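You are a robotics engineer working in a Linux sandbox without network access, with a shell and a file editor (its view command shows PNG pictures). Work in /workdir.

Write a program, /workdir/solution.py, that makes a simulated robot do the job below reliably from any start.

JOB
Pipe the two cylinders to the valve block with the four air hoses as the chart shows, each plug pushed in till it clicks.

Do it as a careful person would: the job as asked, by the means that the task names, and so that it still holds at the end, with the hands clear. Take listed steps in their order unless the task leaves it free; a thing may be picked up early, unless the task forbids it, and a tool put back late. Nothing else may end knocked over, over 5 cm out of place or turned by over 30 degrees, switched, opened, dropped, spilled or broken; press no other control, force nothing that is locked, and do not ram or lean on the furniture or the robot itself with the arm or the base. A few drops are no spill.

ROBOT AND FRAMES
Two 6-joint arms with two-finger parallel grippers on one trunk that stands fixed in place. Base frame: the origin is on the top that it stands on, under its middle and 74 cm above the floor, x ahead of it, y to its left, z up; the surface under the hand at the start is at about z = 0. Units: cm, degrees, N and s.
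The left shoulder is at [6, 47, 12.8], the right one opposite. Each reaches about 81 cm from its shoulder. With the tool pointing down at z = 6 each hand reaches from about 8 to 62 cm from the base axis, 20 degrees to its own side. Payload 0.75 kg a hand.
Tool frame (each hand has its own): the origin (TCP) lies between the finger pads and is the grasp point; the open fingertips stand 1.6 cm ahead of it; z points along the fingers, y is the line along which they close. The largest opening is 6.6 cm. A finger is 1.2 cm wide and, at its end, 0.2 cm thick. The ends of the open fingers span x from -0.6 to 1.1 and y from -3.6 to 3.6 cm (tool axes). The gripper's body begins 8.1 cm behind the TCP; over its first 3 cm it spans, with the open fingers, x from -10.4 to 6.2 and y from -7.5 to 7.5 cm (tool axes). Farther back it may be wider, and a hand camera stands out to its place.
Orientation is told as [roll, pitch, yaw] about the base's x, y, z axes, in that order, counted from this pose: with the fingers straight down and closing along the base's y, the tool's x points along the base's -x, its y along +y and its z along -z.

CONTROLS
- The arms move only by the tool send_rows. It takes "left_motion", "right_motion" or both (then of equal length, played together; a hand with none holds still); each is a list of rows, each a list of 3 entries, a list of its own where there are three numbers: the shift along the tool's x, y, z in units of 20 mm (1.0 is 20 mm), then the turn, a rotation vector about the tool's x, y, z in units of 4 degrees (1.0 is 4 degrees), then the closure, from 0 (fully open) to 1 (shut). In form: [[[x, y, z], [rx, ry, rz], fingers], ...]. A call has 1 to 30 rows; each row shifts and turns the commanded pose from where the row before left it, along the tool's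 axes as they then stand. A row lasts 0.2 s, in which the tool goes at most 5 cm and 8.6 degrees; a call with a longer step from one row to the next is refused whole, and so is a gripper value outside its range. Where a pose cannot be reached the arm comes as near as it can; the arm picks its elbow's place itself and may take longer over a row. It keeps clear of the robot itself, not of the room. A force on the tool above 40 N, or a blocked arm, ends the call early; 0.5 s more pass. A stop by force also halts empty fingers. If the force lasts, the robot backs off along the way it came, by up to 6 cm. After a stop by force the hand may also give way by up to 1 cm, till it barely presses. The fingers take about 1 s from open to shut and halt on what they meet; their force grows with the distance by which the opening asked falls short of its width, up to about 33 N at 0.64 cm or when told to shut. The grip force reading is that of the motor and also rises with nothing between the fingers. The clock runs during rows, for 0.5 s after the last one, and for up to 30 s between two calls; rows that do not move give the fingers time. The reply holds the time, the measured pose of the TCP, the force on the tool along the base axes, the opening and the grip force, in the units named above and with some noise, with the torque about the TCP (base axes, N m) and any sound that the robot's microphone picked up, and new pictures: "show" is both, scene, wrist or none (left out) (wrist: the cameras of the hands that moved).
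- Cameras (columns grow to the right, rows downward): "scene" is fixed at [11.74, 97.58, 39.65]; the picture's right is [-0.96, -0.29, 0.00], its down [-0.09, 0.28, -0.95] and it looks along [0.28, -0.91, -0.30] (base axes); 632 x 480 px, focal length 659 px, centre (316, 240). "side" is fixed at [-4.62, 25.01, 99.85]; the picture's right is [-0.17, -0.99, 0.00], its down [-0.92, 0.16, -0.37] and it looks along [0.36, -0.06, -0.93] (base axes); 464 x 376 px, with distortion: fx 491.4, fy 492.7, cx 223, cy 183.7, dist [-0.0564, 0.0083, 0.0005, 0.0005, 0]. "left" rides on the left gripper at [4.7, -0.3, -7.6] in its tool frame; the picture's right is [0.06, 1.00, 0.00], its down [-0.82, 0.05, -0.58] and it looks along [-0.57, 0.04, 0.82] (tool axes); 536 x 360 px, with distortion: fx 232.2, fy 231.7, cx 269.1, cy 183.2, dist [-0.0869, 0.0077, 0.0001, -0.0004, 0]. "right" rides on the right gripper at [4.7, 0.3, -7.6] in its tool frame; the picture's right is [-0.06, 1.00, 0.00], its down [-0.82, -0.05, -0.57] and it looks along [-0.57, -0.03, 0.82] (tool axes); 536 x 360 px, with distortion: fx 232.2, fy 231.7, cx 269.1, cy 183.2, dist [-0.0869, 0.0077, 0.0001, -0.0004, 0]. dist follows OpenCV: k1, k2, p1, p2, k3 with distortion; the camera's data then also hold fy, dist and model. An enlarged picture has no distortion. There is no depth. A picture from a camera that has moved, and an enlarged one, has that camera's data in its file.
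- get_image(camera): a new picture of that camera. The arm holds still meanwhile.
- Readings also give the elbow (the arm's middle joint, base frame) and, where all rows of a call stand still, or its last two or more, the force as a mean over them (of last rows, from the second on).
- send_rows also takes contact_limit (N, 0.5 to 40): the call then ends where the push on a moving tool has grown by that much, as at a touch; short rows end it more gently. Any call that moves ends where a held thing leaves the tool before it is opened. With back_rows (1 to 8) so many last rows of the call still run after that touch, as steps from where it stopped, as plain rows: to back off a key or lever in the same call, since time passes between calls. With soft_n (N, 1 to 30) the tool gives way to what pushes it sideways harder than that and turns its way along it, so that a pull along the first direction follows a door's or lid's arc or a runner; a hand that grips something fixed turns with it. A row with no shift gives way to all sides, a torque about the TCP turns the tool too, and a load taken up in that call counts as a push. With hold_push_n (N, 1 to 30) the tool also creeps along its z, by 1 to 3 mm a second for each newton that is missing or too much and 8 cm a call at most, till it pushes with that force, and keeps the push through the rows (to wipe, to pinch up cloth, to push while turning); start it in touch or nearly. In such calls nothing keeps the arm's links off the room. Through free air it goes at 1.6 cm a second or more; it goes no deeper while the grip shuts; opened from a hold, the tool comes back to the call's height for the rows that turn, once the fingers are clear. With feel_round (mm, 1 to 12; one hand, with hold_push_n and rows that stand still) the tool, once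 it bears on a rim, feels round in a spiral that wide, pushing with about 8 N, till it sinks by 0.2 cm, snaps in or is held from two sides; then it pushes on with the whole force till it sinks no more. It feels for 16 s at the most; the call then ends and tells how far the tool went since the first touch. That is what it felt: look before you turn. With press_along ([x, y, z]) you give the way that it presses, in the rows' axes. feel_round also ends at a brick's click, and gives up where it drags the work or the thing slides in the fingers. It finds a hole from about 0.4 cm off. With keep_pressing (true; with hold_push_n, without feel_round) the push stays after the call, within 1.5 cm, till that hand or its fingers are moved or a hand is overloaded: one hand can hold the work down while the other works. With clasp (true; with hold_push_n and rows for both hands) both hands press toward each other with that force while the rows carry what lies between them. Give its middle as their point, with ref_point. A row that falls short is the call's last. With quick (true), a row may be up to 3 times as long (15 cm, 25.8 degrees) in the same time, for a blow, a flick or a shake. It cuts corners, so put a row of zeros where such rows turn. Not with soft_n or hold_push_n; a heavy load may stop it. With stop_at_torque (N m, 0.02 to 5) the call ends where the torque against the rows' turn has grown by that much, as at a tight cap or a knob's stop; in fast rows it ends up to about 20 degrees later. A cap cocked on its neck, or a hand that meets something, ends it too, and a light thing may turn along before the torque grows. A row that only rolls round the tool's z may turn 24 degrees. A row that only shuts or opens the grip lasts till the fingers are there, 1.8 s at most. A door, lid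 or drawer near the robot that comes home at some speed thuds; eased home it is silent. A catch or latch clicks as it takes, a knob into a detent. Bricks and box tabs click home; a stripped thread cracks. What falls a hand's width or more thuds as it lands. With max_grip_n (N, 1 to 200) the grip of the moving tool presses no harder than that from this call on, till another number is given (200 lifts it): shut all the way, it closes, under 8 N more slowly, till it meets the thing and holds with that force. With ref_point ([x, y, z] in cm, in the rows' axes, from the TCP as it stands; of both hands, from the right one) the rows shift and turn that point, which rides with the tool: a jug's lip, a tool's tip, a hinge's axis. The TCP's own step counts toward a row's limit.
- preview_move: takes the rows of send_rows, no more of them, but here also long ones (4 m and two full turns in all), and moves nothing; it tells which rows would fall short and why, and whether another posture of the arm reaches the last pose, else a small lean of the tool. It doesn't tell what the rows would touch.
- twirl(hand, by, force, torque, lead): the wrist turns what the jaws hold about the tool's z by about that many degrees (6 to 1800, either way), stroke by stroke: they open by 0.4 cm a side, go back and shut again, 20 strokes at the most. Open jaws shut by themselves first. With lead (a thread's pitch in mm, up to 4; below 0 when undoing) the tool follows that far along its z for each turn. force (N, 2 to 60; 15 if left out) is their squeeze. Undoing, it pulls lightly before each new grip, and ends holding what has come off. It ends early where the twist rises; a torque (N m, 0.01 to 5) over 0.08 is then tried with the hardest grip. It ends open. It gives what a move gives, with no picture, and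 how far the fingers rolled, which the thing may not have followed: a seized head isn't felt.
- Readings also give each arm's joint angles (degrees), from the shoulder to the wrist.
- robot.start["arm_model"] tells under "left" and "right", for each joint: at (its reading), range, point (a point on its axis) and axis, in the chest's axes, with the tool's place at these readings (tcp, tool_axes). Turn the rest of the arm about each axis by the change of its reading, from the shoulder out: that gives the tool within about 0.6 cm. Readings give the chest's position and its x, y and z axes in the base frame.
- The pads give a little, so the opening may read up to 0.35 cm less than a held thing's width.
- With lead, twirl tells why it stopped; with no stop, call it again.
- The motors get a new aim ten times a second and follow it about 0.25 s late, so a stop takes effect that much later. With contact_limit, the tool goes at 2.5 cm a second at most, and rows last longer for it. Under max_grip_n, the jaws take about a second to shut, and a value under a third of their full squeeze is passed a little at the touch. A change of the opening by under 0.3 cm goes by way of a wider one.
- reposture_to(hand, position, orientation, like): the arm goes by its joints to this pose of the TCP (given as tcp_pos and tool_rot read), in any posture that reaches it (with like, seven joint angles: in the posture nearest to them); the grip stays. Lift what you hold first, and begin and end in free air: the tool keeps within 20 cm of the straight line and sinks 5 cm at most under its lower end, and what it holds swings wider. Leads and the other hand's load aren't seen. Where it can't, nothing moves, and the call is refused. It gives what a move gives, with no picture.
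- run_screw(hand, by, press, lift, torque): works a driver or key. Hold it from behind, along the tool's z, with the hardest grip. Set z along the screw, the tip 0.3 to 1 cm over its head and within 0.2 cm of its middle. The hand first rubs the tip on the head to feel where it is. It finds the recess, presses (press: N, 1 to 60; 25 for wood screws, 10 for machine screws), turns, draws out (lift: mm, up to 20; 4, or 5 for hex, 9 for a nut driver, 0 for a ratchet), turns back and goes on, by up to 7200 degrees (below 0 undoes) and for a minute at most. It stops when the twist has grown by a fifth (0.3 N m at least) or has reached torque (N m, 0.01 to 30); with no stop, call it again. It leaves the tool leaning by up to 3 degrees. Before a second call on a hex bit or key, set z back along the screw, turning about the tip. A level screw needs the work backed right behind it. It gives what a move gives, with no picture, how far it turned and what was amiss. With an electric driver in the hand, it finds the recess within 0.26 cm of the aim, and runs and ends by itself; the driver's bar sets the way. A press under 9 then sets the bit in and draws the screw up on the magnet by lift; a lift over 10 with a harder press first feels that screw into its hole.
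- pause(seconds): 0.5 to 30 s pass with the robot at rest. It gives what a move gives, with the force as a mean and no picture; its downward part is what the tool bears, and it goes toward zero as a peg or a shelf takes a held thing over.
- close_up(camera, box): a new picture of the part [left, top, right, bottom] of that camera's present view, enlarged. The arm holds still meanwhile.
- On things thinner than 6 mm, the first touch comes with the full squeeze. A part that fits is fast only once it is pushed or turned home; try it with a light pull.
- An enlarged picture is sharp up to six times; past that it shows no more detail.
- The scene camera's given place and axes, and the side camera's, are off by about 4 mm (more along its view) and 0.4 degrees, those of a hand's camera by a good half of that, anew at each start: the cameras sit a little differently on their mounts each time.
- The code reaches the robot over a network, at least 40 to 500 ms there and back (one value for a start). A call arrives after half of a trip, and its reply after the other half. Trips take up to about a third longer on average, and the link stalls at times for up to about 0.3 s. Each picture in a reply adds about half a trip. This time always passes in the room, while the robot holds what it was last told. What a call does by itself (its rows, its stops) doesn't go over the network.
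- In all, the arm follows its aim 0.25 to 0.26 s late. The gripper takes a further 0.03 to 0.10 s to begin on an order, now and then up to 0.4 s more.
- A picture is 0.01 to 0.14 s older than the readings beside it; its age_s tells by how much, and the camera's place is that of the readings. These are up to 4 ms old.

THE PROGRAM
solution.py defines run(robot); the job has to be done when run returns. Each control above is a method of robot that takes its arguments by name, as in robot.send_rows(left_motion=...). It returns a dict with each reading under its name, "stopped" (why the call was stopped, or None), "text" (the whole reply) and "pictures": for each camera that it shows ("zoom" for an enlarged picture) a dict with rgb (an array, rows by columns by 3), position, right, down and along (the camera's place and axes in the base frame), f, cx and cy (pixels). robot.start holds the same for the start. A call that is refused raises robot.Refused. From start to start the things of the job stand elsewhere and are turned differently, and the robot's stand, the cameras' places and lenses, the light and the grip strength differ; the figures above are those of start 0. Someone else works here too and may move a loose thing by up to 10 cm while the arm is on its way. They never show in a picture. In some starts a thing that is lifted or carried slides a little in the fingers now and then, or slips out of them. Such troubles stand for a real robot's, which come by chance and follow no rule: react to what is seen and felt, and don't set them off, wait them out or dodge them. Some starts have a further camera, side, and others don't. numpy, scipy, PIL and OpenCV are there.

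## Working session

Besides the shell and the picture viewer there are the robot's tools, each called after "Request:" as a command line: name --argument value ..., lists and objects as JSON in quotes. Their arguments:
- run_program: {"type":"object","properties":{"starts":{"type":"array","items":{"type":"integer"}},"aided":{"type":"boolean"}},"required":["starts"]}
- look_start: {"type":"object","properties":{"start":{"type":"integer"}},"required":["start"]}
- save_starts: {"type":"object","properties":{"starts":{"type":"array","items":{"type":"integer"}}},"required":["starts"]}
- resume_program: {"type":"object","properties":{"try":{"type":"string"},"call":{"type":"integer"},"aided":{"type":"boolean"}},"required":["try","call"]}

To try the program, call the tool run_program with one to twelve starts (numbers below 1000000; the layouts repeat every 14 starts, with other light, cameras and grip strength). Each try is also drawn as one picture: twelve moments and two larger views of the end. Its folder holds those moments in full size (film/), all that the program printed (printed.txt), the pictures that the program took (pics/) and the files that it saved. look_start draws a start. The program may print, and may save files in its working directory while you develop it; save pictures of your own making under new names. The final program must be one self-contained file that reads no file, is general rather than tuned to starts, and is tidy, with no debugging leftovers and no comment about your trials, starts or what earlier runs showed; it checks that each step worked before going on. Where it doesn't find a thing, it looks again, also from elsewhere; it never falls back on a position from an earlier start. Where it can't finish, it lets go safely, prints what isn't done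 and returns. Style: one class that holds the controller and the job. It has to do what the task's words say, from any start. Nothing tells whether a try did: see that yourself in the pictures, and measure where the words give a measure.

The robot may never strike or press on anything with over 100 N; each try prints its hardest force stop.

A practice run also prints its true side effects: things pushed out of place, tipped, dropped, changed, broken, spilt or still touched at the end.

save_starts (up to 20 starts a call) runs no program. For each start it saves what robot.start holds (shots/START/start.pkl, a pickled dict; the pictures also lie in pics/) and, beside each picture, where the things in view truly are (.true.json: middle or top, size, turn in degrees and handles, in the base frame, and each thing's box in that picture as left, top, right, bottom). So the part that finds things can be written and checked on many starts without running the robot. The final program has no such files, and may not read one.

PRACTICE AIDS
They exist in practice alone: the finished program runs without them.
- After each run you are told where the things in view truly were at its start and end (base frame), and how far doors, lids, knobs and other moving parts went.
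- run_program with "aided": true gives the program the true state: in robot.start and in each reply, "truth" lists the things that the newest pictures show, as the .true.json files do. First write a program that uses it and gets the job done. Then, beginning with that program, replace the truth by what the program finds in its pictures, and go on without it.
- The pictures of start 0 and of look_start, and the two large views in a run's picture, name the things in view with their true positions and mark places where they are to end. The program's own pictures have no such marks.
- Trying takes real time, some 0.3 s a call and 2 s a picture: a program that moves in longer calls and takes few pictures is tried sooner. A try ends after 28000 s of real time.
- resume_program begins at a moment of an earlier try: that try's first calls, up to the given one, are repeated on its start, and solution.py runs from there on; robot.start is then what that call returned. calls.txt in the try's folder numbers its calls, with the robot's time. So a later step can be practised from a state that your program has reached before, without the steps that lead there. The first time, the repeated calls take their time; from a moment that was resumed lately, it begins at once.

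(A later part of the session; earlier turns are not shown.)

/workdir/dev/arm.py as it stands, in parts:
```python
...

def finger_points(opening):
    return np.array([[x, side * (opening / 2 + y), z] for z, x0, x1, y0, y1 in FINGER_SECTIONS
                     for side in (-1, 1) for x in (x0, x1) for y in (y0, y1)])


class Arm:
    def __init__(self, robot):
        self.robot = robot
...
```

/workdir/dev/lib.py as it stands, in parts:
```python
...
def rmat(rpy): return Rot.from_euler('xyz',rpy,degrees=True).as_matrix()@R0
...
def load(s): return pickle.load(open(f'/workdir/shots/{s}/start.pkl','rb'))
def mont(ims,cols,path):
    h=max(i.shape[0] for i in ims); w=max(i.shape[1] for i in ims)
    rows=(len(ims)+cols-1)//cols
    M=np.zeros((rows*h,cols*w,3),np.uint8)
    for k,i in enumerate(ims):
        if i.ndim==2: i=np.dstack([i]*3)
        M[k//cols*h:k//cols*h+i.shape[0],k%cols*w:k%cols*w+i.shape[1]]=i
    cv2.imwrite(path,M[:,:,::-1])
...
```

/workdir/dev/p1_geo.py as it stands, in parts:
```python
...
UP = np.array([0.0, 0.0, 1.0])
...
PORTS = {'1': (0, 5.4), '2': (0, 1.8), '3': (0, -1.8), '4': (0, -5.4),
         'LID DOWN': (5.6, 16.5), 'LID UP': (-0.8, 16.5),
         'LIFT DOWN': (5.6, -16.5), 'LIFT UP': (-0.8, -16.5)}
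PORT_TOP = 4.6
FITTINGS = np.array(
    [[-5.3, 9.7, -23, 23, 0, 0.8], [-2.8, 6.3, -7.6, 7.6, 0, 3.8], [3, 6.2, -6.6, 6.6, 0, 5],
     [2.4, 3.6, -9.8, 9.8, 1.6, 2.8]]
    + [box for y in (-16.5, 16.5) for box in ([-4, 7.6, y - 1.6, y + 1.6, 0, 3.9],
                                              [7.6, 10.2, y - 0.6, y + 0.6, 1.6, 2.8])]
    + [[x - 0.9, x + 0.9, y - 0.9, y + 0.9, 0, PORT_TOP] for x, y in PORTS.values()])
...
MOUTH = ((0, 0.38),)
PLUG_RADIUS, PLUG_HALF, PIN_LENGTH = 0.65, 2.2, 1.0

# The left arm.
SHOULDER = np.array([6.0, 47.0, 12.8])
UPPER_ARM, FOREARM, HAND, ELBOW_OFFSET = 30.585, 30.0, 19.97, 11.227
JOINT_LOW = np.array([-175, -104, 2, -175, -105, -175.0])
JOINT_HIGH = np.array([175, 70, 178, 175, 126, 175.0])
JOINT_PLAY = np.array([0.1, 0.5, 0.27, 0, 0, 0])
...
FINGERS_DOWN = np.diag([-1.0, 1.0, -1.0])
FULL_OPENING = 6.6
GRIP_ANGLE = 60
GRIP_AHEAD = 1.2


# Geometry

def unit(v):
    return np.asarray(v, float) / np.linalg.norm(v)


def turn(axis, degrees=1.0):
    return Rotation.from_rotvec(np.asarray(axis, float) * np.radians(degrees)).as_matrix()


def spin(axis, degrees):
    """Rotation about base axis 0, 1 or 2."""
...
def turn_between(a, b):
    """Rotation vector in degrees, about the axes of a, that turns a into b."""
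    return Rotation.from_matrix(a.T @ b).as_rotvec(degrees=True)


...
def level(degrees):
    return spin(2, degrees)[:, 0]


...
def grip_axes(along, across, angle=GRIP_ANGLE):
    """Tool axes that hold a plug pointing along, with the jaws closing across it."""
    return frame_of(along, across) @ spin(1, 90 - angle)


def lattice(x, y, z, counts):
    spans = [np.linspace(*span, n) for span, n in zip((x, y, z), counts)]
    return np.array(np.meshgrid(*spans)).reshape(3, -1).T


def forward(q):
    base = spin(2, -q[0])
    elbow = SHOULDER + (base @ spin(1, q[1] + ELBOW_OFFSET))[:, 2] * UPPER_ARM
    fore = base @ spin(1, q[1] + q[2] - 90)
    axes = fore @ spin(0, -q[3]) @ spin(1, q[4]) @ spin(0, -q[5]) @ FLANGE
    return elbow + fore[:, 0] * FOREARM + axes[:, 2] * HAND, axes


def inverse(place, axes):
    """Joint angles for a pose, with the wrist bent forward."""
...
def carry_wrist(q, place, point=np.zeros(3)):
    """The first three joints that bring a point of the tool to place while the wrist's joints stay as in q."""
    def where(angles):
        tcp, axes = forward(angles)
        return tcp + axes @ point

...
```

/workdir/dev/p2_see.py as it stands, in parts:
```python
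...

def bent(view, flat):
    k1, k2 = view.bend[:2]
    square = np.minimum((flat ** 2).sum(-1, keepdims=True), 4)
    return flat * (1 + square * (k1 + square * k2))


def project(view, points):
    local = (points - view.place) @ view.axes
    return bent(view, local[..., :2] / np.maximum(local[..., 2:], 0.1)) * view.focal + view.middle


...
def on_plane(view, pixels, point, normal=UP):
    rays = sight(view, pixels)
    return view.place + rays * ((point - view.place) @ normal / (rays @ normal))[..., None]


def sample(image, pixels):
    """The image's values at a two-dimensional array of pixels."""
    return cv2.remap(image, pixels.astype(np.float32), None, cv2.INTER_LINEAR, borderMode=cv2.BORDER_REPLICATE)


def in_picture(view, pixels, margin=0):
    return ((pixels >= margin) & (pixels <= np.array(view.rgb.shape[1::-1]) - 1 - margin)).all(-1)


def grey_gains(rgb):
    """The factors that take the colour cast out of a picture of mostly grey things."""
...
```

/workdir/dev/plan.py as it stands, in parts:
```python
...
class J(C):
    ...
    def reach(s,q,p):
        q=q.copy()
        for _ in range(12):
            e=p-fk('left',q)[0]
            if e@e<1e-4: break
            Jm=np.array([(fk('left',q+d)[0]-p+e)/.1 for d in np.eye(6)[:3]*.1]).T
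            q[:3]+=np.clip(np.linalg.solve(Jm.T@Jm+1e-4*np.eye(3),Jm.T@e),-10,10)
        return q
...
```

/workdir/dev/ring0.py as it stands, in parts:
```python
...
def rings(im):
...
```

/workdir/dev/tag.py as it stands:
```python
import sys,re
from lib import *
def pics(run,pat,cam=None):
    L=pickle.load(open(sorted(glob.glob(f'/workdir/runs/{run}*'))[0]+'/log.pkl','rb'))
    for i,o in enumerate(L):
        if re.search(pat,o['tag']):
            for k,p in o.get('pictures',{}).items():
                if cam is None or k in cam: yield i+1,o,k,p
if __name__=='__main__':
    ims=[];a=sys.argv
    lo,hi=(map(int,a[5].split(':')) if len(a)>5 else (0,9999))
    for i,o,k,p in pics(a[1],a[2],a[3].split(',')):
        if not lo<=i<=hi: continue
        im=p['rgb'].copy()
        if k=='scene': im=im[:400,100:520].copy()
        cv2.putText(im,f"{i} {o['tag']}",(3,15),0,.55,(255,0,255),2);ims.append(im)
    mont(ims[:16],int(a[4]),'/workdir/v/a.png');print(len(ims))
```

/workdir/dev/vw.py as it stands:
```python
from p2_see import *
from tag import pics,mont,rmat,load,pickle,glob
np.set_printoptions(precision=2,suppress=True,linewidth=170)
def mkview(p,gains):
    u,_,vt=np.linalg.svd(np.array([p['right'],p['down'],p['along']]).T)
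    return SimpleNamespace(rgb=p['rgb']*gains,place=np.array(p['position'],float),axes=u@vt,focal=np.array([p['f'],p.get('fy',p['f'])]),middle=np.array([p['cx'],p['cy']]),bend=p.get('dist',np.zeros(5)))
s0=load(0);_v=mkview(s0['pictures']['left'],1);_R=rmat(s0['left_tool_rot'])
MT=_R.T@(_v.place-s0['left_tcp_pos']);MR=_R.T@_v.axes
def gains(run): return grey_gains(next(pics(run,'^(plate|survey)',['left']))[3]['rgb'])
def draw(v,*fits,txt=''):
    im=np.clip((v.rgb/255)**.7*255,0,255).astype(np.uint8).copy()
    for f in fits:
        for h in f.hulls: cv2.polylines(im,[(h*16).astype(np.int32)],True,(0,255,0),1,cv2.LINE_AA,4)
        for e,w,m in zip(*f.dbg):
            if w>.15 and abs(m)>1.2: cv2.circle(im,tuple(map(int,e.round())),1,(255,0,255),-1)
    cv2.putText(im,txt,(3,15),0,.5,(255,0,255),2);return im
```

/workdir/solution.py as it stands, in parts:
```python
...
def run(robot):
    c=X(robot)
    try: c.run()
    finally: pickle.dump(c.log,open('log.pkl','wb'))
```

View /workdir/v/a.png

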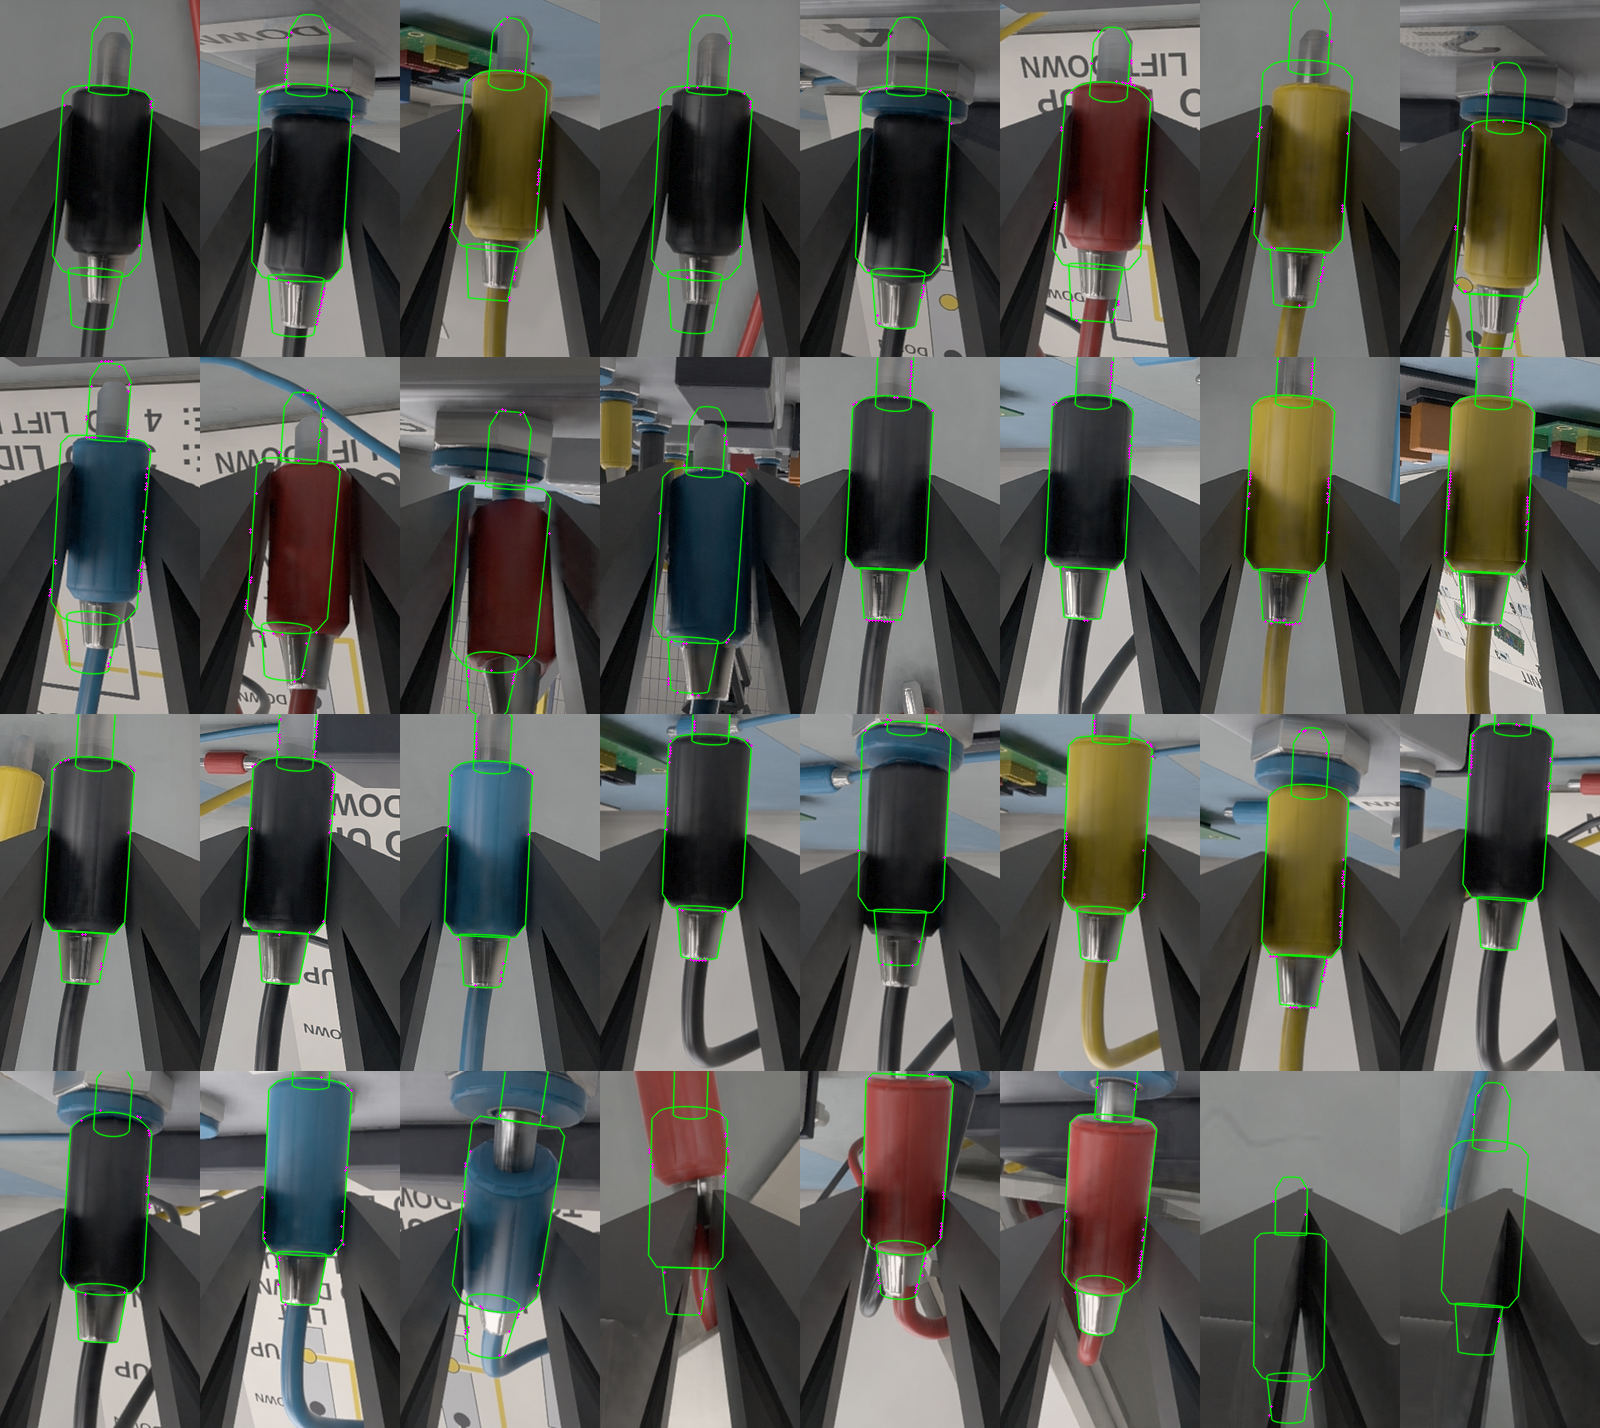

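```bash
cd /workdir/dev; cat > t_tip.py <<'E'
from vw import *
ims=[]
for r in('012_start10','012_start1','012_start4'):
    P=[p for i,o,k,p in pics(r,'^(cal|plate)$')]
    st=np.array([p['rgb'].max(-1) for p in P[::3]])
    for im in (np.median(st,0),st.max(0)):
        ims.append(cv2.resize(im[120:190,160:390].astype(np.uint8),None,fx=3.5,fy=3.5,interpolation=cv2.INTER_CUBIC))
    v=mkview(P[0],1);v.place,v.axes=MT,MR
    print(project(v,np.array([[.6,-3.3,1.6],[.6,3.3,1.6],[-.6,-3.3,1.6],[-.6,3.3,1.6]])))
mont(ims,2,'/workdir/v/a.png')
for n in range(14):
    s=load(n);p=s['pictures']['left'];v=mkview(p,1);R=rmat(s['left_tool_rot']);print(n,p['f'],p['cx'],p['cy'],R.T@(v.place-s['left_tcp_pos']),turn_between(MR,R.T@v.axes),s['left_gripper_width'],s['left_tcp_pos'],s['right_tcp_pos'])
E
python t_tip.py
```

```text
[[192.81 135.63]
 [345.75 144.09]
 [195.99 160.12]
 [339.52 167.57]]
[[192.81 135.63]
 [345.75 144.09]
 [195.99 160.12]
 [339.52 167.57]]
[[192.81 135.63]
 [345.75 144.09]
 [195.99 160.12]
 [339.52 167.57]]
0 232.2 269.1 183.2 [ 4.74 -0.29 -7.56] [0. 0. 0.] 6.62 [38.06, 30.65, 22.91] [28.81, -2.28, 22.75]
1 232.2 269.1 183.2 [ 4.65 -0.3  -7.54] [-0.01  0.01 -0.04] 6.62 [27.0, 35.59, 30.83] [39.53, -46.92, 20.34]
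2 232.2 269.1 183.2 [ 4.67 -0.26 -7.56] [-0.02  0.14 -0.03] 6.62 [42.64, 39.81, 25.43] [28.77, -2.06, 22.76]
3 232.2 269.1 183.2 [ 4.74 -0.31 -7.56] [-0.14 -0.03  0.07] 6.61 [29.25, 29.99, 33.15] [28.76, -2.78, 22.77]
4 232.2 269.1 183.2 [ 4.67 -0.24 -7.56] [-0.03 -0.02 -0.02] 6.6 [30.45, 35.73, 27.63] [39.57, -46.97, 20.35]
5 232.2 269.1 183.2 [ 4.73 -0.31 -7.54] [-0.1   0.09  0.04] 6.61 [39.22, 39.94, 27.37] [39.53, -46.95, 20.33]
6 232.2 269.1 183.2 [ 4.68 -0.28 -7.57] [0.06 0.   0.08] 6.57 [39.03, 38.03, 26.39] [28.89, -0.1, 22.72]
7 232.2 269.1 183.2 [ 4.73 -0.34 -7.53] [ 0.08  0.06 -0.02] 6.58 [37.51, 34.86, 22.99] [28.87, 0.08, 22.68]
8 232.2 269.1 183.2 [ 4.73 -0.26 -7.56] [-0.   -0.11  0.03] 6.59 [32.88, 36.94, 29.88] [35.1, -4.22, 22.74]
9 232.2 269.1 183.2 [ 4.77 -0.24 -7.54] [-0.07  0.09  0.06] 6.61 [37.99, 38.47, 28.17] [39.53, -46.99, 20.33]
10 232.2 269.1 183.2 [ 4.76 -0.28 -7.55] [-0.07  0.11  0.05] 6.59 [35.7, 36.06, 23.03] [28.74, -2.28, 22.75]
11 232.2 269.1 183.2 [ 4.71 -0.28 -7.55] [-0.03 -0.   -0.05] 6.62 [31.34, 27.7, 28.71] [28.9, -1.16, 22.71]
12 232.2 269.1 183.2 [ 4.74 -0.27 -7.56] [0.02 0.06 0.03] 6.6 [33.12, 42.08, 29.88] [39.51, -47.12, 20.35]
13 232.2 269.1 183.2 [ 4.71 -0.3  -7.56] [-0.05  0.1   0.06] 6.59 [37.07, 31.41, 27.4] [28.69, -3.38, 26.97]
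```

View /workdir/v/a.png

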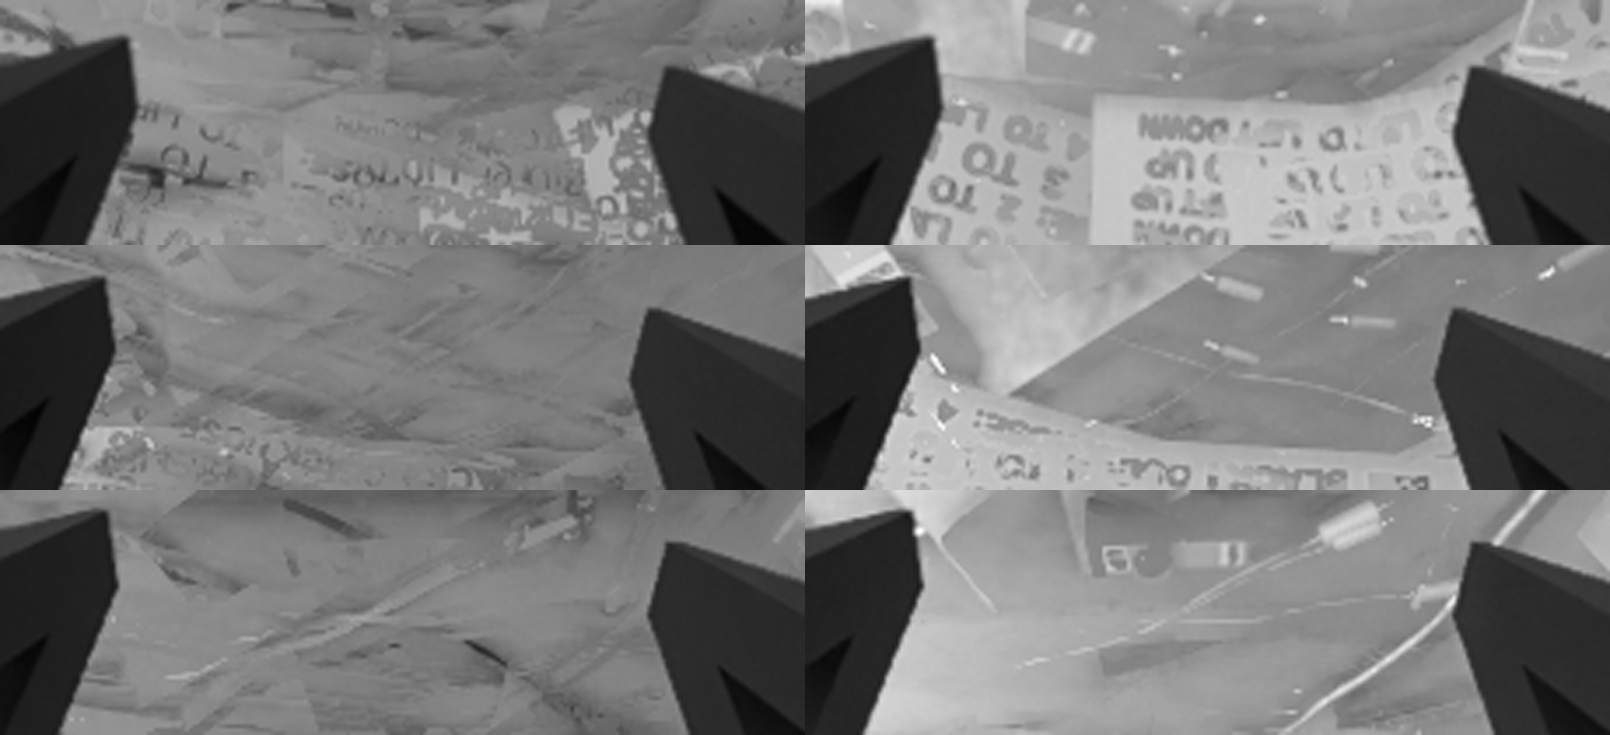

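```bash
cd /workdir/dev; cat >> p2_see.py <<'E'


def find_fingertips(brightest, expected):
    """The outer corners of the two open fingers, in a picture that holds each pixel's brightest value."""
    corners = []
    for (u, v), inward in zip(expected, (1, -1)):
        offsets = np.stack(np.meshgrid(np.arange(-22, 22, 0.25), np.arange(-22, 22, 0.25)), -1)
        patch = sample(brightest, offsets + [u, v])
        dark = patch < (np.percentile(patch, 8) + np.percentile(patch, 60)) / 2
        labels = ndimage.label(ndimage.binary_opening(dark, iterations=2))[0]
        finger = offsets[labels == np.bincount(labels[labels > 0]).argmax()]
        corners.append(finger[(finger @ [0.54 * inward, -0.84]).argmax()] + [u, v])
    return np.array(corners)


def find_rings(view):
    """Pixels of the holes in all blue rings."""
    r, b = view.rgb[..., 0], view.rgb[..., 2]
    blue = cv2.GaussianBlur((b - r) / (b + r + 30), (0, 0), 0.6)
    holes = []
    for threshold in (0.2, 0.27, 0.14):
        labels = ndimage.label(blue > threshold)[0]
        for number, box in enumerate(ndimage.find_objects(labels), 1):
            ring = labels[box] == number
            disc = ndimage.binary_fill_holes(ring)
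            if not 35 < disc.sum() < 3000 or not 0 < (disc & ~ring).sum() < 0.35 * disc.sum():
                continue
            pixels = np.argwhere(disc)
            short, long = 2 * np.sqrt(np.linalg.eigvalsh(np.cov(pixels.T)))
            depth = np.maximum(0.9 * np.median(blue[box][ring]) - blue[box], 1e-6)
            hole = np.array(ndimage.center_of_mass(depth * (ndimage.binary_dilation(disc & ~ring) & disc)))
            round_enough = short > 0.4 * long and disc.sum() > 0.9 * np.pi * short * long
            centred = np.linalg.norm(hole - pixels.mean(0)) < 0.45 * long
            hole = hole[::-1] + [box[1].start, box[0].start]
            if round_enough and centred and all(np.linalg.norm(hole - other) > 3 for other in holes):
                holes.append(hole)
    return np.array(holes).reshape(-1, 2)


def match_pattern(seen, model, most_turn, most_shift, tolerance):
    """Pairs (model index, seen index) for the similarity that lays most model points on seen ones."""
    seen, model = seen[:, 0] + 1j * seen[:, 1], model[:, 0] + 1j * model[:, 1]
    best, pairs = 0, []
    for a, b in zip(*np.triu_indices(len(model), 1)):
        for i, j in zip(*np.nonzero(~np.eye(len(seen), dtype=bool))):
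            scale = (seen[j] - seen[i]) / (model[b] - model[a])
            shift = abs(seen[i] - model[a])
            if abs(np.log(abs(scale) + 1e-9)) > 0.25 or abs(np.angle(scale, deg=True)) > most_turn or shift > most_shift:
                continue
            gaps = abs((seen[i] + (model - model[a]) * scale)[:, None] - seen)
            allowed = tolerance + 0.08 * np.minimum(abs(model - model[a]), abs(model - model[b]))
            score = np.maximum(1 - (gaps.min(1) / allowed) ** 2, 0).sum() - 0.3 * shift / most_shift
            if score > best:
                best = score
                pairs = [(k, n) for k, n in enumerate(gaps.argmin(1))
                         if gaps[k, n] < allowed[k] and gaps[:, n].argmin() == k]
    return pairs
E
cat > t_tip.py <<'E'
from vw import *
C=[]
for n in range(14):
    s=load(n);v=mkview(s['pictures']['left'],np.float32(1));v.place,v.axes=np.array([4.72,-.28,-7.55]),MR
    e=project(v,np.array([[.95,-3.3,1.6],[.95,3.3,1.6]]));c=find_fingertips(v.rgb.max(-1),e)
    C.append(on_plane(v,c,np.array([0,0,1.6])).ravel());print(n,c.ravel(),C[-1])
print(np.median(C,0),np.mean(C,0),np.std(C,0))
E
python t_tip.py
cat > design.py <<'E'
from vw import *
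rng=np.random.default_rng(0)
PP=np.array([[x,y,4.6] for x,y in PORTS.values()])
lens=mkview(s0['pictures']['left'],1)
def easy(p,R):
    q=inverse(p,R);return np.linalg.norm(forward(q)[0]-p)<.01 and (q>JOINT_LOW+12).all() and (q<JOINT_HIGH-10).all() and q[2]>30 and q[4]>25
def cam(q,x):
    p,R=forward(q+np.r_[0,x[:5]]);v=SimpleNamespace(**vars(lens));v.place=p+R@(MT+x[5:8]);v.axes=R@turn(x[8:11])@MR;return v
sig=np.r_[.7,.7,4,4,4,[.1]*3,[.3]*3,9,9,9]
def pts(row,x): return PP@spin(2,x[13]).T+[row+x[11],15+x[12],0]
def tool(c): return spin(2,c[3])@spin(1,-c[4])@spin(0,c[5])@FINGERS_DOWN
def info(c,row):
    p=np.array(c[:3])+[row,15,0];R=tool(c)
    if not easy(p,R): return None
    q=inverse(p,R);x=np.zeros(14);v=cam(q,x);P=pts(row,x);uv=project(v,P);d=v.place-P;r=np.linalg.norm(d,axis=1)
    ok=in_picture(v,uv,22)&(uv[:,1]<np.where(abs(uv[:,0]-270)>150,145,np.where(abs(uv[:,0]-270)<50,150,115)))&(d[:,2]/r>.72)&(r<42)
    if ok.sum()<5: return None
    J=np.array([((project(cam(q,e),pts(row,e))-uv)[ok]).ravel()*100 for e in np.eye(14)/100]).T/.5
    return J.T@J,ok.sum(),q
def tj(row):
    T=[]
    for P,R in [([0,5,8],grip_axes(-UP,np.cross(level(-25),-UP))),([0,-16,8],grip_axes(-UP,np.cross(level(-45),-UP))),([3,16,8],grip_axes(-UP,np.cross(level(-100),-UP)))]+[(P,grip_axes(level(h),np.cross(-UP,level(h)))) for P,h in(([18,25,1.5],90),([14,12,1.5],55),([27,27,1.5],95))]:
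        q=inverse(np.array(P)+[row,15,0],R)
        def f(x): return spin(2,-x[13])@(forward(q+np.r_[0,x[:5]])[0]-[row+x[11],15+x[12],0])
        T.append(np.array([(f(e)-f(e*0))*100 for e in np.eye(14)/100]).T)
    return np.vstack(T)
rows=(18.3,23.3,28.3);TJ=[tj(r) for r in rows];C=[]
while len(C)<260:
    c=np.array([rng.integers(-14,10),rng.integers(-10,16),rng.integers(20,32),rng.integers(-12,13)*5,rng.integers(-2,8)*5,rng.integers(-6,7)*5])
    I=[]
    for r in rows:
        I.append(info(c,r))
        if I[-1] is None: break
    else:
        if all(np.hypot(*(c[:2]+[r,15]-tool(c)[:2,2]*k))>17 for r in rows for k in(0,10,20)): C.append((c,I))
def err(S): return [np.sqrt(np.diag(T@np.linalg.inv(np.diag(1/sig**2)+sum(C[i][1][k][0] for i in S))@T.T)) for k,T in enumerate(TJ)]
def cost(S): return np.sqrt(np.mean(np.square(err(S))))
for n in(3,4,5):
    S=list(range(n))
    for it in range(3):
        for j in range(n): S[j]=min(range(len(C)),key=lambda i:cost(S[:j]+[i]+S[j+1:]))
    print(n,cost(S),np.max(err(S),0))
    for i in S: print('  ',C[i][0],[a[1] for a in C[i][1]],C[i][1][1][2].round())
E
timeout 550 python design.py
```

```text
0 [186.12 131.09 341.7  140.14] [ 0.78 -3.55  1.6   0.76  3.08  1.6 ]
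1 [188.87 128.84 345.2  137.89] [ 0.89 -3.42  1.6   0.87  3.21  1.6 ]
2 [184.87 127.84 345.2  136.89] [ 0.93 -3.59  1.6   0.92  3.2   1.6 ]
3 [187.37 130.84 346.45 140.64] [ 0.8  -3.5   1.6   0.75  3.29  1.6 ]
4 [189.37 125.59 350.2  134.64] [ 1.03 -3.38  1.6   1.04  3.39  1.6 ]
5 [195.87 132.34 352.2  141.39] [ 0.74 -3.14  1.6   0.73  3.56  1.6 ]
6 [194.62 127.09 345.2  139.14] [ 0.98 -3.17  1.6   0.82  3.22  1.6 ]
7 [187.37 136.59 336.95 144.64] [ 0.53 -3.53  1.6   0.53  2.92  1.6 ]
8 [193.87 125.84 351.45 134.89] [ 1.03 -3.2   1.6   1.03  3.45  1.6 ]
9 [189.37 126.84 347.45 135.14] [ 0.98 -3.39  1.6   1.01  3.28  1.6 ]
10 [195.87 130.59 350.2  138.64] [ 0.82 -3.13  1.6   0.86  3.43  1.6 ]
11 [190.37 129.34 346.7  137.64] [ 0.87 -3.36  1.6   0.89  3.27  1.6 ]
12 [193.62 128.09 343.45 136.89] [ 0.93 -3.22  1.6   0.91  3.12  1.6 ]
13 [199.87 126.34 349.7  135.64] [ 1.02 -2.95  1.6   0.99  3.38  1.6 ]
[ 0.91 -3.37  1.6   0.88  3.27  1.6 ] [ 0.88 -3.32  1.6   0.87  3.27  1.6 ] [0.13 0.19 0.   0.13 0.16 0.  ]
3 0.09015258760742156 [0.11 0.13 0.1  0.09 0.11 0.09 0.14 0.07 0.09 0.09 0.08 0.09 0.08 0.08 0.08 0.08 0.09 0.12]
   [-12  10  29 -40  30  25] [np.int64(5), np.int64(5), np.int64(5)] [107. -23. 109. -37. 105.  68.]
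   [ -5   1  25   0  25 -25] [np.int64(6), np.int64(6), np.int64(6)] [ 78. -24. 117. -20.  58.  79.]
   [  3   9  20  10 -10  30] [np.int64(5), np.int64(5), np.int64(5)] [ 52.  10.  88.  -6. 113.  59.]
4 0.0617073002708788 [0.07 0.08 0.05 0.08 0.07 0.06 0.08 0.06 0.05 0.05 0.05 0.07 0.04 0.04 0.07 0.05 0.07 0.1 ]
   [ -5   9  23 -30  30  20] [np.int64(5), np.int64(5), np.int64(5)] [ 88. -22. 119. -35.  87.  67.]
   [  3   1  20   5  -5 -25] [np.int64(6), np.int64(6), np.int64(6)] [ 47.  -9. 109.  21.  64.  46.]
   [ -2  -6  30 -50   0 -30] [np.int64(5), np.int64(5), np.int64(5)] [54.  7. 73. 30. 97.  9.]
   [  6  12  21 -25 -10  -5] [np.int64(6), np.int64(6), np.int64(6)] [36. -4. 99.  7. 94. 12.]
5 0.042250266964134225 [0.05 0.05 0.03 0.06 0.05 0.04 0.06 0.04 0.03 0.05 0.04 0.04 0.04 0.03 0.04 0.05 0.05 0.05]
   [ -5   9  23 -30  30  20] [np.int64(5), np.int64(5), np.int64(5)] [ 88. -22. 119. -35.  87.  67.]
   [ 3 -6 20  0  0 20] [np.int64(6), np.int64(6), np.int64(6)] [ 66.  28.  58.  -9. 112.  64.]
   [  3   1  20   5  -5 -25] [np.int64(6), np.int64(6), np.int64(6)] [ 47.  -9. 109.  21.  64.  46.]
   [  5   4  22 -45 -10 -25] [np.int64(5), np.int64(5), np.int64(5)] [39.  6. 88. 24. 98. -3.]
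   [  3   9  20  10 -10  30] [np.int64(5), np.int64(5), np.int64(5)] [ 52.  10.  88.  -6. 113.  59.]
```

```bash
cd /workdir/dev; python - <<'E'
s=open('p1_geo.py').read()
s=s.replace('''GRIP_AHEAD = 1.2

''','''GRIP_AHEAD = 1.2
FINGERTIPS = np.array([[0.88, -3.3, 1.6], [0.88, 3.3, 1.6]])
FINGER_SECTIONS = ((1.6, -0.6, 0.9, 0, 0.2), (0.4, -0.8, 1.2, 0, 0.8), (-1, -1.1, 1.5, 0.1, 1.4),
                   (-2.5, -1.4, 1.9, 0.3, 2), (-4, -1.8, 2.3, 0.5, 2.4), (-5.5, -2, 2.6, 0.7, 2.6),
                   (-7, -1.5, 1.5, 0.8, 2.6))
HAND_BOXES = (((-2.2, 2.4), (-7.5, 7.5), (-10.8, -8.1), (3, 9, 2)), ((4, 6.2), (-1.2, 1.2), (-9.6, -7.5), (2, 2, 2)),
              ((-10.4, -4), (-2.3, 2.3), (-12.5, -8.6), (4, 3, 2)), ((-2.7, 2.7), (-3, 3), (-21, -13), (2, 2, 3)))

# Places of the tool on the plate, with its yaw, tilt and roll, from which the ports calibrate the arm.
CALIBRATION_POSES = ((3, 9, 20, 10, -10, 30), (3, -6, 20, 0, 0, 20), (3, 1, 20, 5, -5, -25),
                     (5, 4, 22, -45, -10, -25), (-5, 9, 23, -30, 30, 20), (-12, 10, 29, -40, 30, 25))

''')
s=s.replace('''def lattice(''','''def tool_axes(yaw, tilt, roll=0):
    """Fingers that lean by tilt from straight down toward the heading yaw."""
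    return spin(2, yaw) @ spin(1, -tilt) @ spin(0, roll) @ FINGERS_DOWN


def lattice(''')
s=s.replace('''def forward(q):''','''def finger_points(opening):
    """The corners of the two fingers, in the tool's frame."""
    return np.array([[[x, side * (opening / 2 + y), z] for z, x0, x1, y0, y1 in FINGER_SECTIONS
                      for x in (x0, x1) for y in (y0, y1)] for side in (-1, 1)])


def forward(q):''')
s=s.replace("PLUG_RADIUS, PLUG_HALF, PIN_LENGTH = 0.65, 2.2, 1.0\n","PLUG_RADIUS, PLUG_HALF, PIN_LENGTH = 0.65, 2.2, 1.0\n\nCHART_EDGE, CHART_HALF_WIDTH, CHART_LENGTH, CHART_LEAN = 25.2, 21.0, 29.7, 27\n")
open('p1_geo.py','w').write(s)
E
cat > p3_arm.py <<'E'
from p2_see import *


class Arm:
    """Drives the left arm and does the job. Poses are true ones: the readings corrected by the calibration."""

    def __init__(self, robot):
        self.robot = robot
        self.now = robot.start
        self.closure = 0.0
        self.play = np.zeros(6)
        self.body = np.vstack([lattice(*box) for box in HAND_BOXES])
        picture = robot.start['pictures']['left']
        self.gains = grey_gains(picture['rgb'])
        place, axes = self.reading('left')
        camera_place, camera_axes = camera_pose(picture)
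        self.told_mount = axes.T @ (camera_place - place), axes.T @ camera_axes
        self.sightings = []
        self.fingertips = None
        self.adopt(np.r_[np.zeros(11), 23, 15, 0])
        self.chart_place, self.chart_axes = self.on_plate(CHART_EDGE, 0), self.plate_axes
        self.seated = {}

    def note(self, *words):
        pass

    # Moving

    def call(self, name, **arguments):
        reply = getattr(self.robot, name)(**arguments)
        if 'left_tcp_pos' in reply:
            self.now = reply
        return reply

    def reading(self, hand):
        axes = Rotation.from_euler('xyz', self.now[hand + '_tool_rot'], degrees=True).as_matrix()
        return np.array(self.now[hand + '_tcp_pos']), axes @ FINGERS_DOWN

    def joints(self):
        return inverse(*self.reading('left')) + self.offsets

    def pose(self):
        return forward(self.joints())

    def force(self):
        return np.array(self.now['left_ft_force'])

    def posture(self, place, axes):
        """The joint angles for a pose, or None where it is not within easy reach."""
        q = inverse(place, axes)
        read = q - self.offsets
        wrist = place - axes[:, 2] * HAND - SHOULDER
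        easy = ((read > JOINT_LOW + 4).all() and (read < JOINT_HIGH - 3).all() and read[2] > 24 and read[4] > 18
                and np.hypot(*wrist[:2]) > 12)
        return q if easy else None

    def send(self, hand, poses, closure, **options):
        place, axes = self.reading(hand)
        rows = []
        for next_place, next_axes in poses:
            rows.append([(axes.T @ (next_place - place) / 2).tolist(),
                         (turn_between(axes, next_axes) / 4).tolist(), closure])
            place, axes = next_place, next_axes
        for first in range(0, len(rows), 30):
            reply = self.call('send_rows', **{hand + '_motion': rows[first:first + 30]}, **options)
            if reply['stopped']:
                self.play[:] = 0
                raise RuntimeError(reply['stopped'])
        return reply

    def follow(self, postures, **options):
        """Runs through postures. A joint that turns back is first led across the play of its friction."""
        start = last = self.joints()
        play_before, aims = self.play, []
        for q in postures:
            self.play = np.where(abs(q - last) > 0.03, np.sign(q - last) * JOINT_PLAY, self.play)
            aims.append(forward(q - self.offsets + self.play - play_before))
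            last = q
        reply = self.send('left', aims, self.closure, **options)
        if len(aims) == 1:
            self.play = np.clip(self.play + last - self.joints(), -JOINT_PLAY, JOINT_PLAY)
        return reply

    def line(self, place, axes=None, step=3.0, **options):
        start = self.pose()
        poses = poses_between(start, (place, start[1] if axes is None else axes), step)
        return self.follow([inverse(*pose) for pose in poses], **options)

    def shift(self, by, **options):
        return self.line(self.pose()[0] + by, **options)

    def grip(self, opening):
        self.closure = 1 - opening / FULL_OPENING
        return self.follow([self.joints()])

    def where(self, point):
        place, axes = self.pose()
        return place + axes @ point

    def nudge(self, point, by):
        """A small move of a point of the tool. The wrist, whose joints stick and slip, is left as it is."""
        return self.follow([carry_wrist(self.joints(), self.where(point) + by, point)])

    def creep(self, point, place, within=0.06, tries=6):
        for _ in range(tries):
            miss = place - self.where(point)
            if np.hypot(*miss[:2]) < within and abs(miss[2]) < 2 * within:
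                break
            self.nudge(point, miss * min(1, 1.5 / np.linalg.norm(miss)))

    def leg(self, start, end, arches):
        """Postures between two others: the wrist's joints turn evenly, the TCP runs straight or in an arch."""
        first, last = forward(start)[0], forward(end)[0]
        best = None
        for arch in arches:
            postures = [carry_wrist(start + (end - start) * t,
                                    first + (last - first) * t + UP * arch * min(1, 4 * t, 4 - 4 * t))
                        for t in np.linspace(0, 1, 21)[1:]]
            free = min(min(self.room(*forward(q), 3)) for q in postures[1:-2])
            if not ((postures - self.offsets > JOINT_LOW) & (postures - self.offsets < JOINT_HIGH)).all():
                free -= 10
            if best is None or free > best[0] + 0.3:
                best = free, postures
            if free > 2:
                break
        if best[0] < 2: self.note('leg', round(best[0], 1), end.round())
        return best[1]

    def travel(self, *goals, arches=(0, 4, 8, 14), step=3.0):
        path = [self.joints()]
        for goal in goals:
            end = self.posture(*goal)
            if end is None:
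                raise RuntimeError('a pose on the way is out of reach')
            path += self.leg(path[-1], end, arches)
        postures, last = [], forward(path[0])
        for a, b in zip(path, path[1:]):
            for t in np.arange(1, 13) / 12:
                q = a + (b - a) * t
                pose = forward(q)
                if np.linalg.norm(pose[0] - last[0]) > step or np.linalg.norm(turn_between(last[1], pose[1])) > 6:
                    postures.append(q)
                    last = pose
        return self.follow(postures + [path[-1]])

    # Room to move

    def on_plate(self, x, y, z=0.0):
        return self.origin + self.plate_axes @ [x, y, z]

    def over_plate(self, x, y, z, yaw, tilt, roll=0):
        return self.on_plate(x, y, z), self.plate_axes @ tool_axes(yaw, tilt, roll)

    def port(self, name):
        return self.on_plate(*PORTS[name], PORT_TOP)

    def clearance(self, points):
        """Distance of each point from the fittings, the chart and the robot's own post and base."""
        local = (points - self.origin) @ self.plate_axes
        boxes = np.vstack([FITTINGS] + [[x - 0.7, x + 0.7, y - 0.7, y + 0.7, PORT_TOP, 9]
                                        for x, y in (PORTS[name] for name in self.seated)])
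        out = np.maximum(boxes[:, 0::2] - local[:, None], local[:, None] - boxes[:, 1::2])
        fittings = (np.linalg.norm(np.maximum(out, 0), axis=2) + np.minimum(out.max(2), 0)).min(1)
        board = (points - self.chart_place) @ self.chart_axes @ spin(1, CHART_LEAN)
        chart = np.maximum.reduce([-board[:, 0], abs(board[:, 1]) - CHART_HALF_WIDTH, board[:, 2] - CHART_LENGTH])
        post = np.hypot(points[:, 0], points[:, 1]) - 6
        base = np.hypot(*(points - SHOULDER)[:, :2].T) - np.where(points[:, 2] < 10, 11, 7)
        return np.minimum.reduce([fittings, chart, post, base])

    def room(self, place, axes, opening):
        body = place + self.body @ axes.T
        fingers = place + finger_points(opening).reshape(-1, 3) @ axes.T
        return min(self.clearance(body).min(), body[:, 2].min()), self.clearance(fingers).min()

    # Looking and calibrating

    def look(self, at=None, times=1.0):
        """A view of the hand's camera, enlarged round a place where one is given."""
        if at is None:
            picture = self.call('get_image', camera='left')['pictures']['left']
        else:
            whole = self.placed(self.view_of(self.robot.start['pictures']['left']), self.joints() - self.offsets)
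            size = np.array(whole.rgb.shape[1::-1])
            half = size / times / 2
            middle = np.clip(project(whole, at), half, size - half)
            box = [int(edge) for edge in (*(middle - half), *(middle + half))]
            picture = self.call('close_up', camera='left', box=box)['pictures']['zoom']
        return self.view_of(picture)

    def view_of(self, picture):
        place, axes = camera_pose(picture)
        axes = axes @ self.told_mount[1].T
        view = SimpleNamespace(rgb=picture['rgb'] * self.gains, bend=picture.get('dist', (0, 0)),
                               focal=np.array([picture['f'], picture.get('fy', picture['f'])]),
                               middle=np.array([picture['cx'], picture['cy']]))
        return self.placed(view, inverse(place - axes @ self.told_mount[0], axes))

    def placed(self, view, read):
        place, axes = forward(read + self.offsets)
        return SimpleNamespace(**{**vars(view), 'read': read, 'tool': (place, axes),
                                  'place': place + axes @ self.mount[0], 'axes': axes @ self.mount[1]})

    def in_hand(self, view):
        return SimpleNamespace(**{**vars(view), 'place': self.mount[0], 'axes': self.mount[1]})

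    def adopt(self, x):
        """Takes a calibration: five joint offsets, the camera's shift and turn, the plate's place and yaw."""
        self.calibration = x
        self.offsets = np.r_[0, x[:5]]
        self.mount = self.told_mount[0] + x[5:8], turn(x[8:11]) @ self.told_mount[1]
        self.origin, self.plate_axes = np.r_[x[11:13], 0], spin(2, x[13])

    def calibrate(self):
        """Fits the calibration to all sightings and returns their typical miss in pixels."""
        spread = np.r_[0.7, 0.7, 4, 4, 4, [0.25] * 3, [0.3] * 3, 1e3, 1e3, 1e3]

        def misses(x):
            self.adopt(x)
            parts = [project(self.placed(view, view.read), np.array([self.port(name) for name in names])) - pixels
                     for view, names, pixels in self.sightings]
            if self.fingertips is not None:
                parts.append((project(self.in_hand(self.sightings[0][0]), FINGERTIPS) - self.fingertips) / 2)
            return np.concatenate(parts).ravel()

        fit = least_squares(lambda x: np.r_[misses(x) / 0.4, x / spread], self.calibration, loss='soft_l1', f_scale=2)
        return np.percentile(abs(misses(fit.x)), 75)

    def sight_ports(self, view):
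        """Names the rings in a view and calibrates with them."""
        first = not self.sightings
        pixels = find_rings(view)
        seen = on_plane(view, pixels, UP * PORT_TOP)
        pairs = match_pattern(seen, np.array([self.port(name) for name in PORTS]), *((60, 30) if first else (15, 6)), 0.5)
        if len(pairs) < (6 if first else 5):
            return False
        self.sightings.append((view, [list(PORTS)[k] for k, _ in pairs], pixels[[n for _, n in pairs]]))
        miss = self.calibrate()
        self.note('ports', len(pairs), round(miss, 2), self.calibration)
        return True

    def find_plate(self):
        self.closure = 0.0
        for x, y in ((22, 17), (28, 17), (17, 20), (24, 27), (26, 7), (34, 17)):
            self.travel((np.array([x, y, 30.0]), FINGERS_DOWN))
            view = self.look()
            self.gains = self.gains * grey_gains(view.rgb)
            if self.sight_ports(self.look()):
                break
        else:
            raise RuntimeError('the plate was not found')
        self.chart_place, self.chart_axes = self.on_plate(CHART_EDGE, 0), self.plate_axes
        brightest = view.rgb.max(-1)
        for spot in CALIBRATION_POSES:
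            if self.posture(*self.over_plate(*spot)) is not None:
                self.travel(self.over_plate(*spot), step=3.5)
                view = self.look()
                self.sight_ports(view)
                brightest = np.maximum(brightest, view.rgb.max(-1))
        self.fingertips = find_fingertips(brightest, project(self.in_hand(view), FINGERTIPS))
        miss = self.calibrate()
        self.note('calibrated', len(self.sightings), round(miss, 2), self.calibration)
        if len(self.sightings) < 4 or miss > 1.5:
            raise RuntimeError('the arm could not be calibrated on the ports')
E
python - <<'E'
s=open('/workdir/dev/p1_geo.py').read()
s=s.replace('''def lattice(''','''def poses_between(start, end, step):
    twist = turn_between(start[1], end[1])
    count = int(np.ceil(max(1, np.linalg.norm(end[0] - start[0]) / step, np.linalg.norm(twist) / 6)))
    return [(start[0] + (end[0] - start[0]) * t, start[1] @ turn(twist, t)) for t in np.arange(1, count + 1) / count]


def lattice(''')
open('/workdir/dev/p1_geo.py','w').write(s)
s=open('/workdir/dev/p2_see.py').read()
s=s.replace('''def bent(''','''def camera_pose(picture):
    u, _, v = np.linalg.svd(np.array([picture['right'], picture['down'], picture['along']]).T)
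    return np.array(picture['position'], float), u @ v


def bent(''')
open('/workdir/dev/p2_see.py','w').write(s)
E
cat > off.py <<'E'
from vw import *
from p3_arm import *
import re
def offline(run,cls=Arm,pat='^(plate|cal)$',verbose=False):
    n=int(run.split('start')[1]);a=cls(SimpleNamespace(start=load(n%14)))
    a.note=print if verbose else lambda *w:None
    P=[p for i,o,k,p in pics(run,pat,['left'])];a.gains=grey_gains(P[0]['rgb']);br=0
    for p in P:
        v=a.view_of(p);a.sight_ports(v);br=np.maximum(br,v.rgb.max(-1))
    a.fingertips=find_fingertips(br,project(a.in_hand(v),FINGERTIPS));m=a.calibrate();print(run,len(a.sightings),round(m,2),a.calibration)
    a.chart_place, a.chart_axes = a.on_plate(CHART_EDGE, 0), a.plate_axes
    return a
if __name__=='__main__':
    import time;ims=[]
    for r in('012_start10','012_start1','012_start4'):
        t=time.time();a=offline(r,verbose=r[-1]=='0');print(time.time()-t)
        for n,(i,o,k,p) in enumerate(pics(r,'^(plate|cal)$')):
            if n not in(0,14): continue
            v=a.view_of(p);Y,S=np.meshgrid(np.arange(24,-24,-1/14),np.arange(32,-3,-1/14))
            P=a.chart_place+np.stack([0*Y,Y,S],-1)@(a.chart_axes@spin(1,CHART_LEAN)).T
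            ims.append(np.clip(sample(v.rgb,project(v,P)),0,255).astype(np.uint8))
    mont(ims,2,'/workdir/v/a.png')
E
python off.py
```

```text
ports 7 0.15 [-0.12 -0.12 -2.76 -3.66  0.02 -0.   -0.   -0.    0.01 -0.02 -0.   30.39 16.06 -1.09]
ports 5 0.14 [ 0.12 -0.11 -2.64 -4.31 -0.25  0.01  0.16 -0.09 -0.25 -0.07 -0.02 30.54 15.88 -1.37]
ports 6 0.16 [ 0.64 -0.55 -2.79 -4.43  1.86  0.09 -0.09 -0.14 -0.2  -0.13  0.   30.72 15.56  0.75]
ports 7 0.14 [ 0.5  -0.38 -2.79 -4.43  2.35  0.17 -0.07 -0.13 -0.1  -0.01 -0.01 30.52 15.64  1.22]
ports 6 0.16 [ 0.33 -0.19 -2.76 -4.64  2.39  0.16 -0.17 -0.12 -0.24 -0.01  0.01 30.53 15.56  1.24]
ports 5 0.29 [ 0.01  0.03 -2.65 -4.87  2.11  0.09 -0.34  0.02 -0.43 -0.02  0.02 30.58 15.34  0.99]
ports 6 0.28 [ 0.02  0.03 -2.61 -4.92  2.03  0.08 -0.36  0.03 -0.48 -0.01  0.02 30.58 15.31  0.9 ]
012_start10 7 0.3 [ 0.09  0.02 -2.66 -4.87  2.07  0.02 -0.24 -0.02 -0.32  0.06  0.04 30.61 15.39  0.88]
2.1381516456604004
012_start1 12 0.34 [ 0.27 -0.63 -2.88 -0.33  1.74  0.04  0.04  0.07 -0.29 -0.03 -0.01 19.24 15.27  0.87]
2.9017174243927
012_start4 8 0.21 [ 0.12  0.07 -2.5   1.29 -2.18 -0.13 -0.08  0.21 -0.34 -0.42 -0.02 23.28 15.45  0.93]
2.1594111919403076
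```

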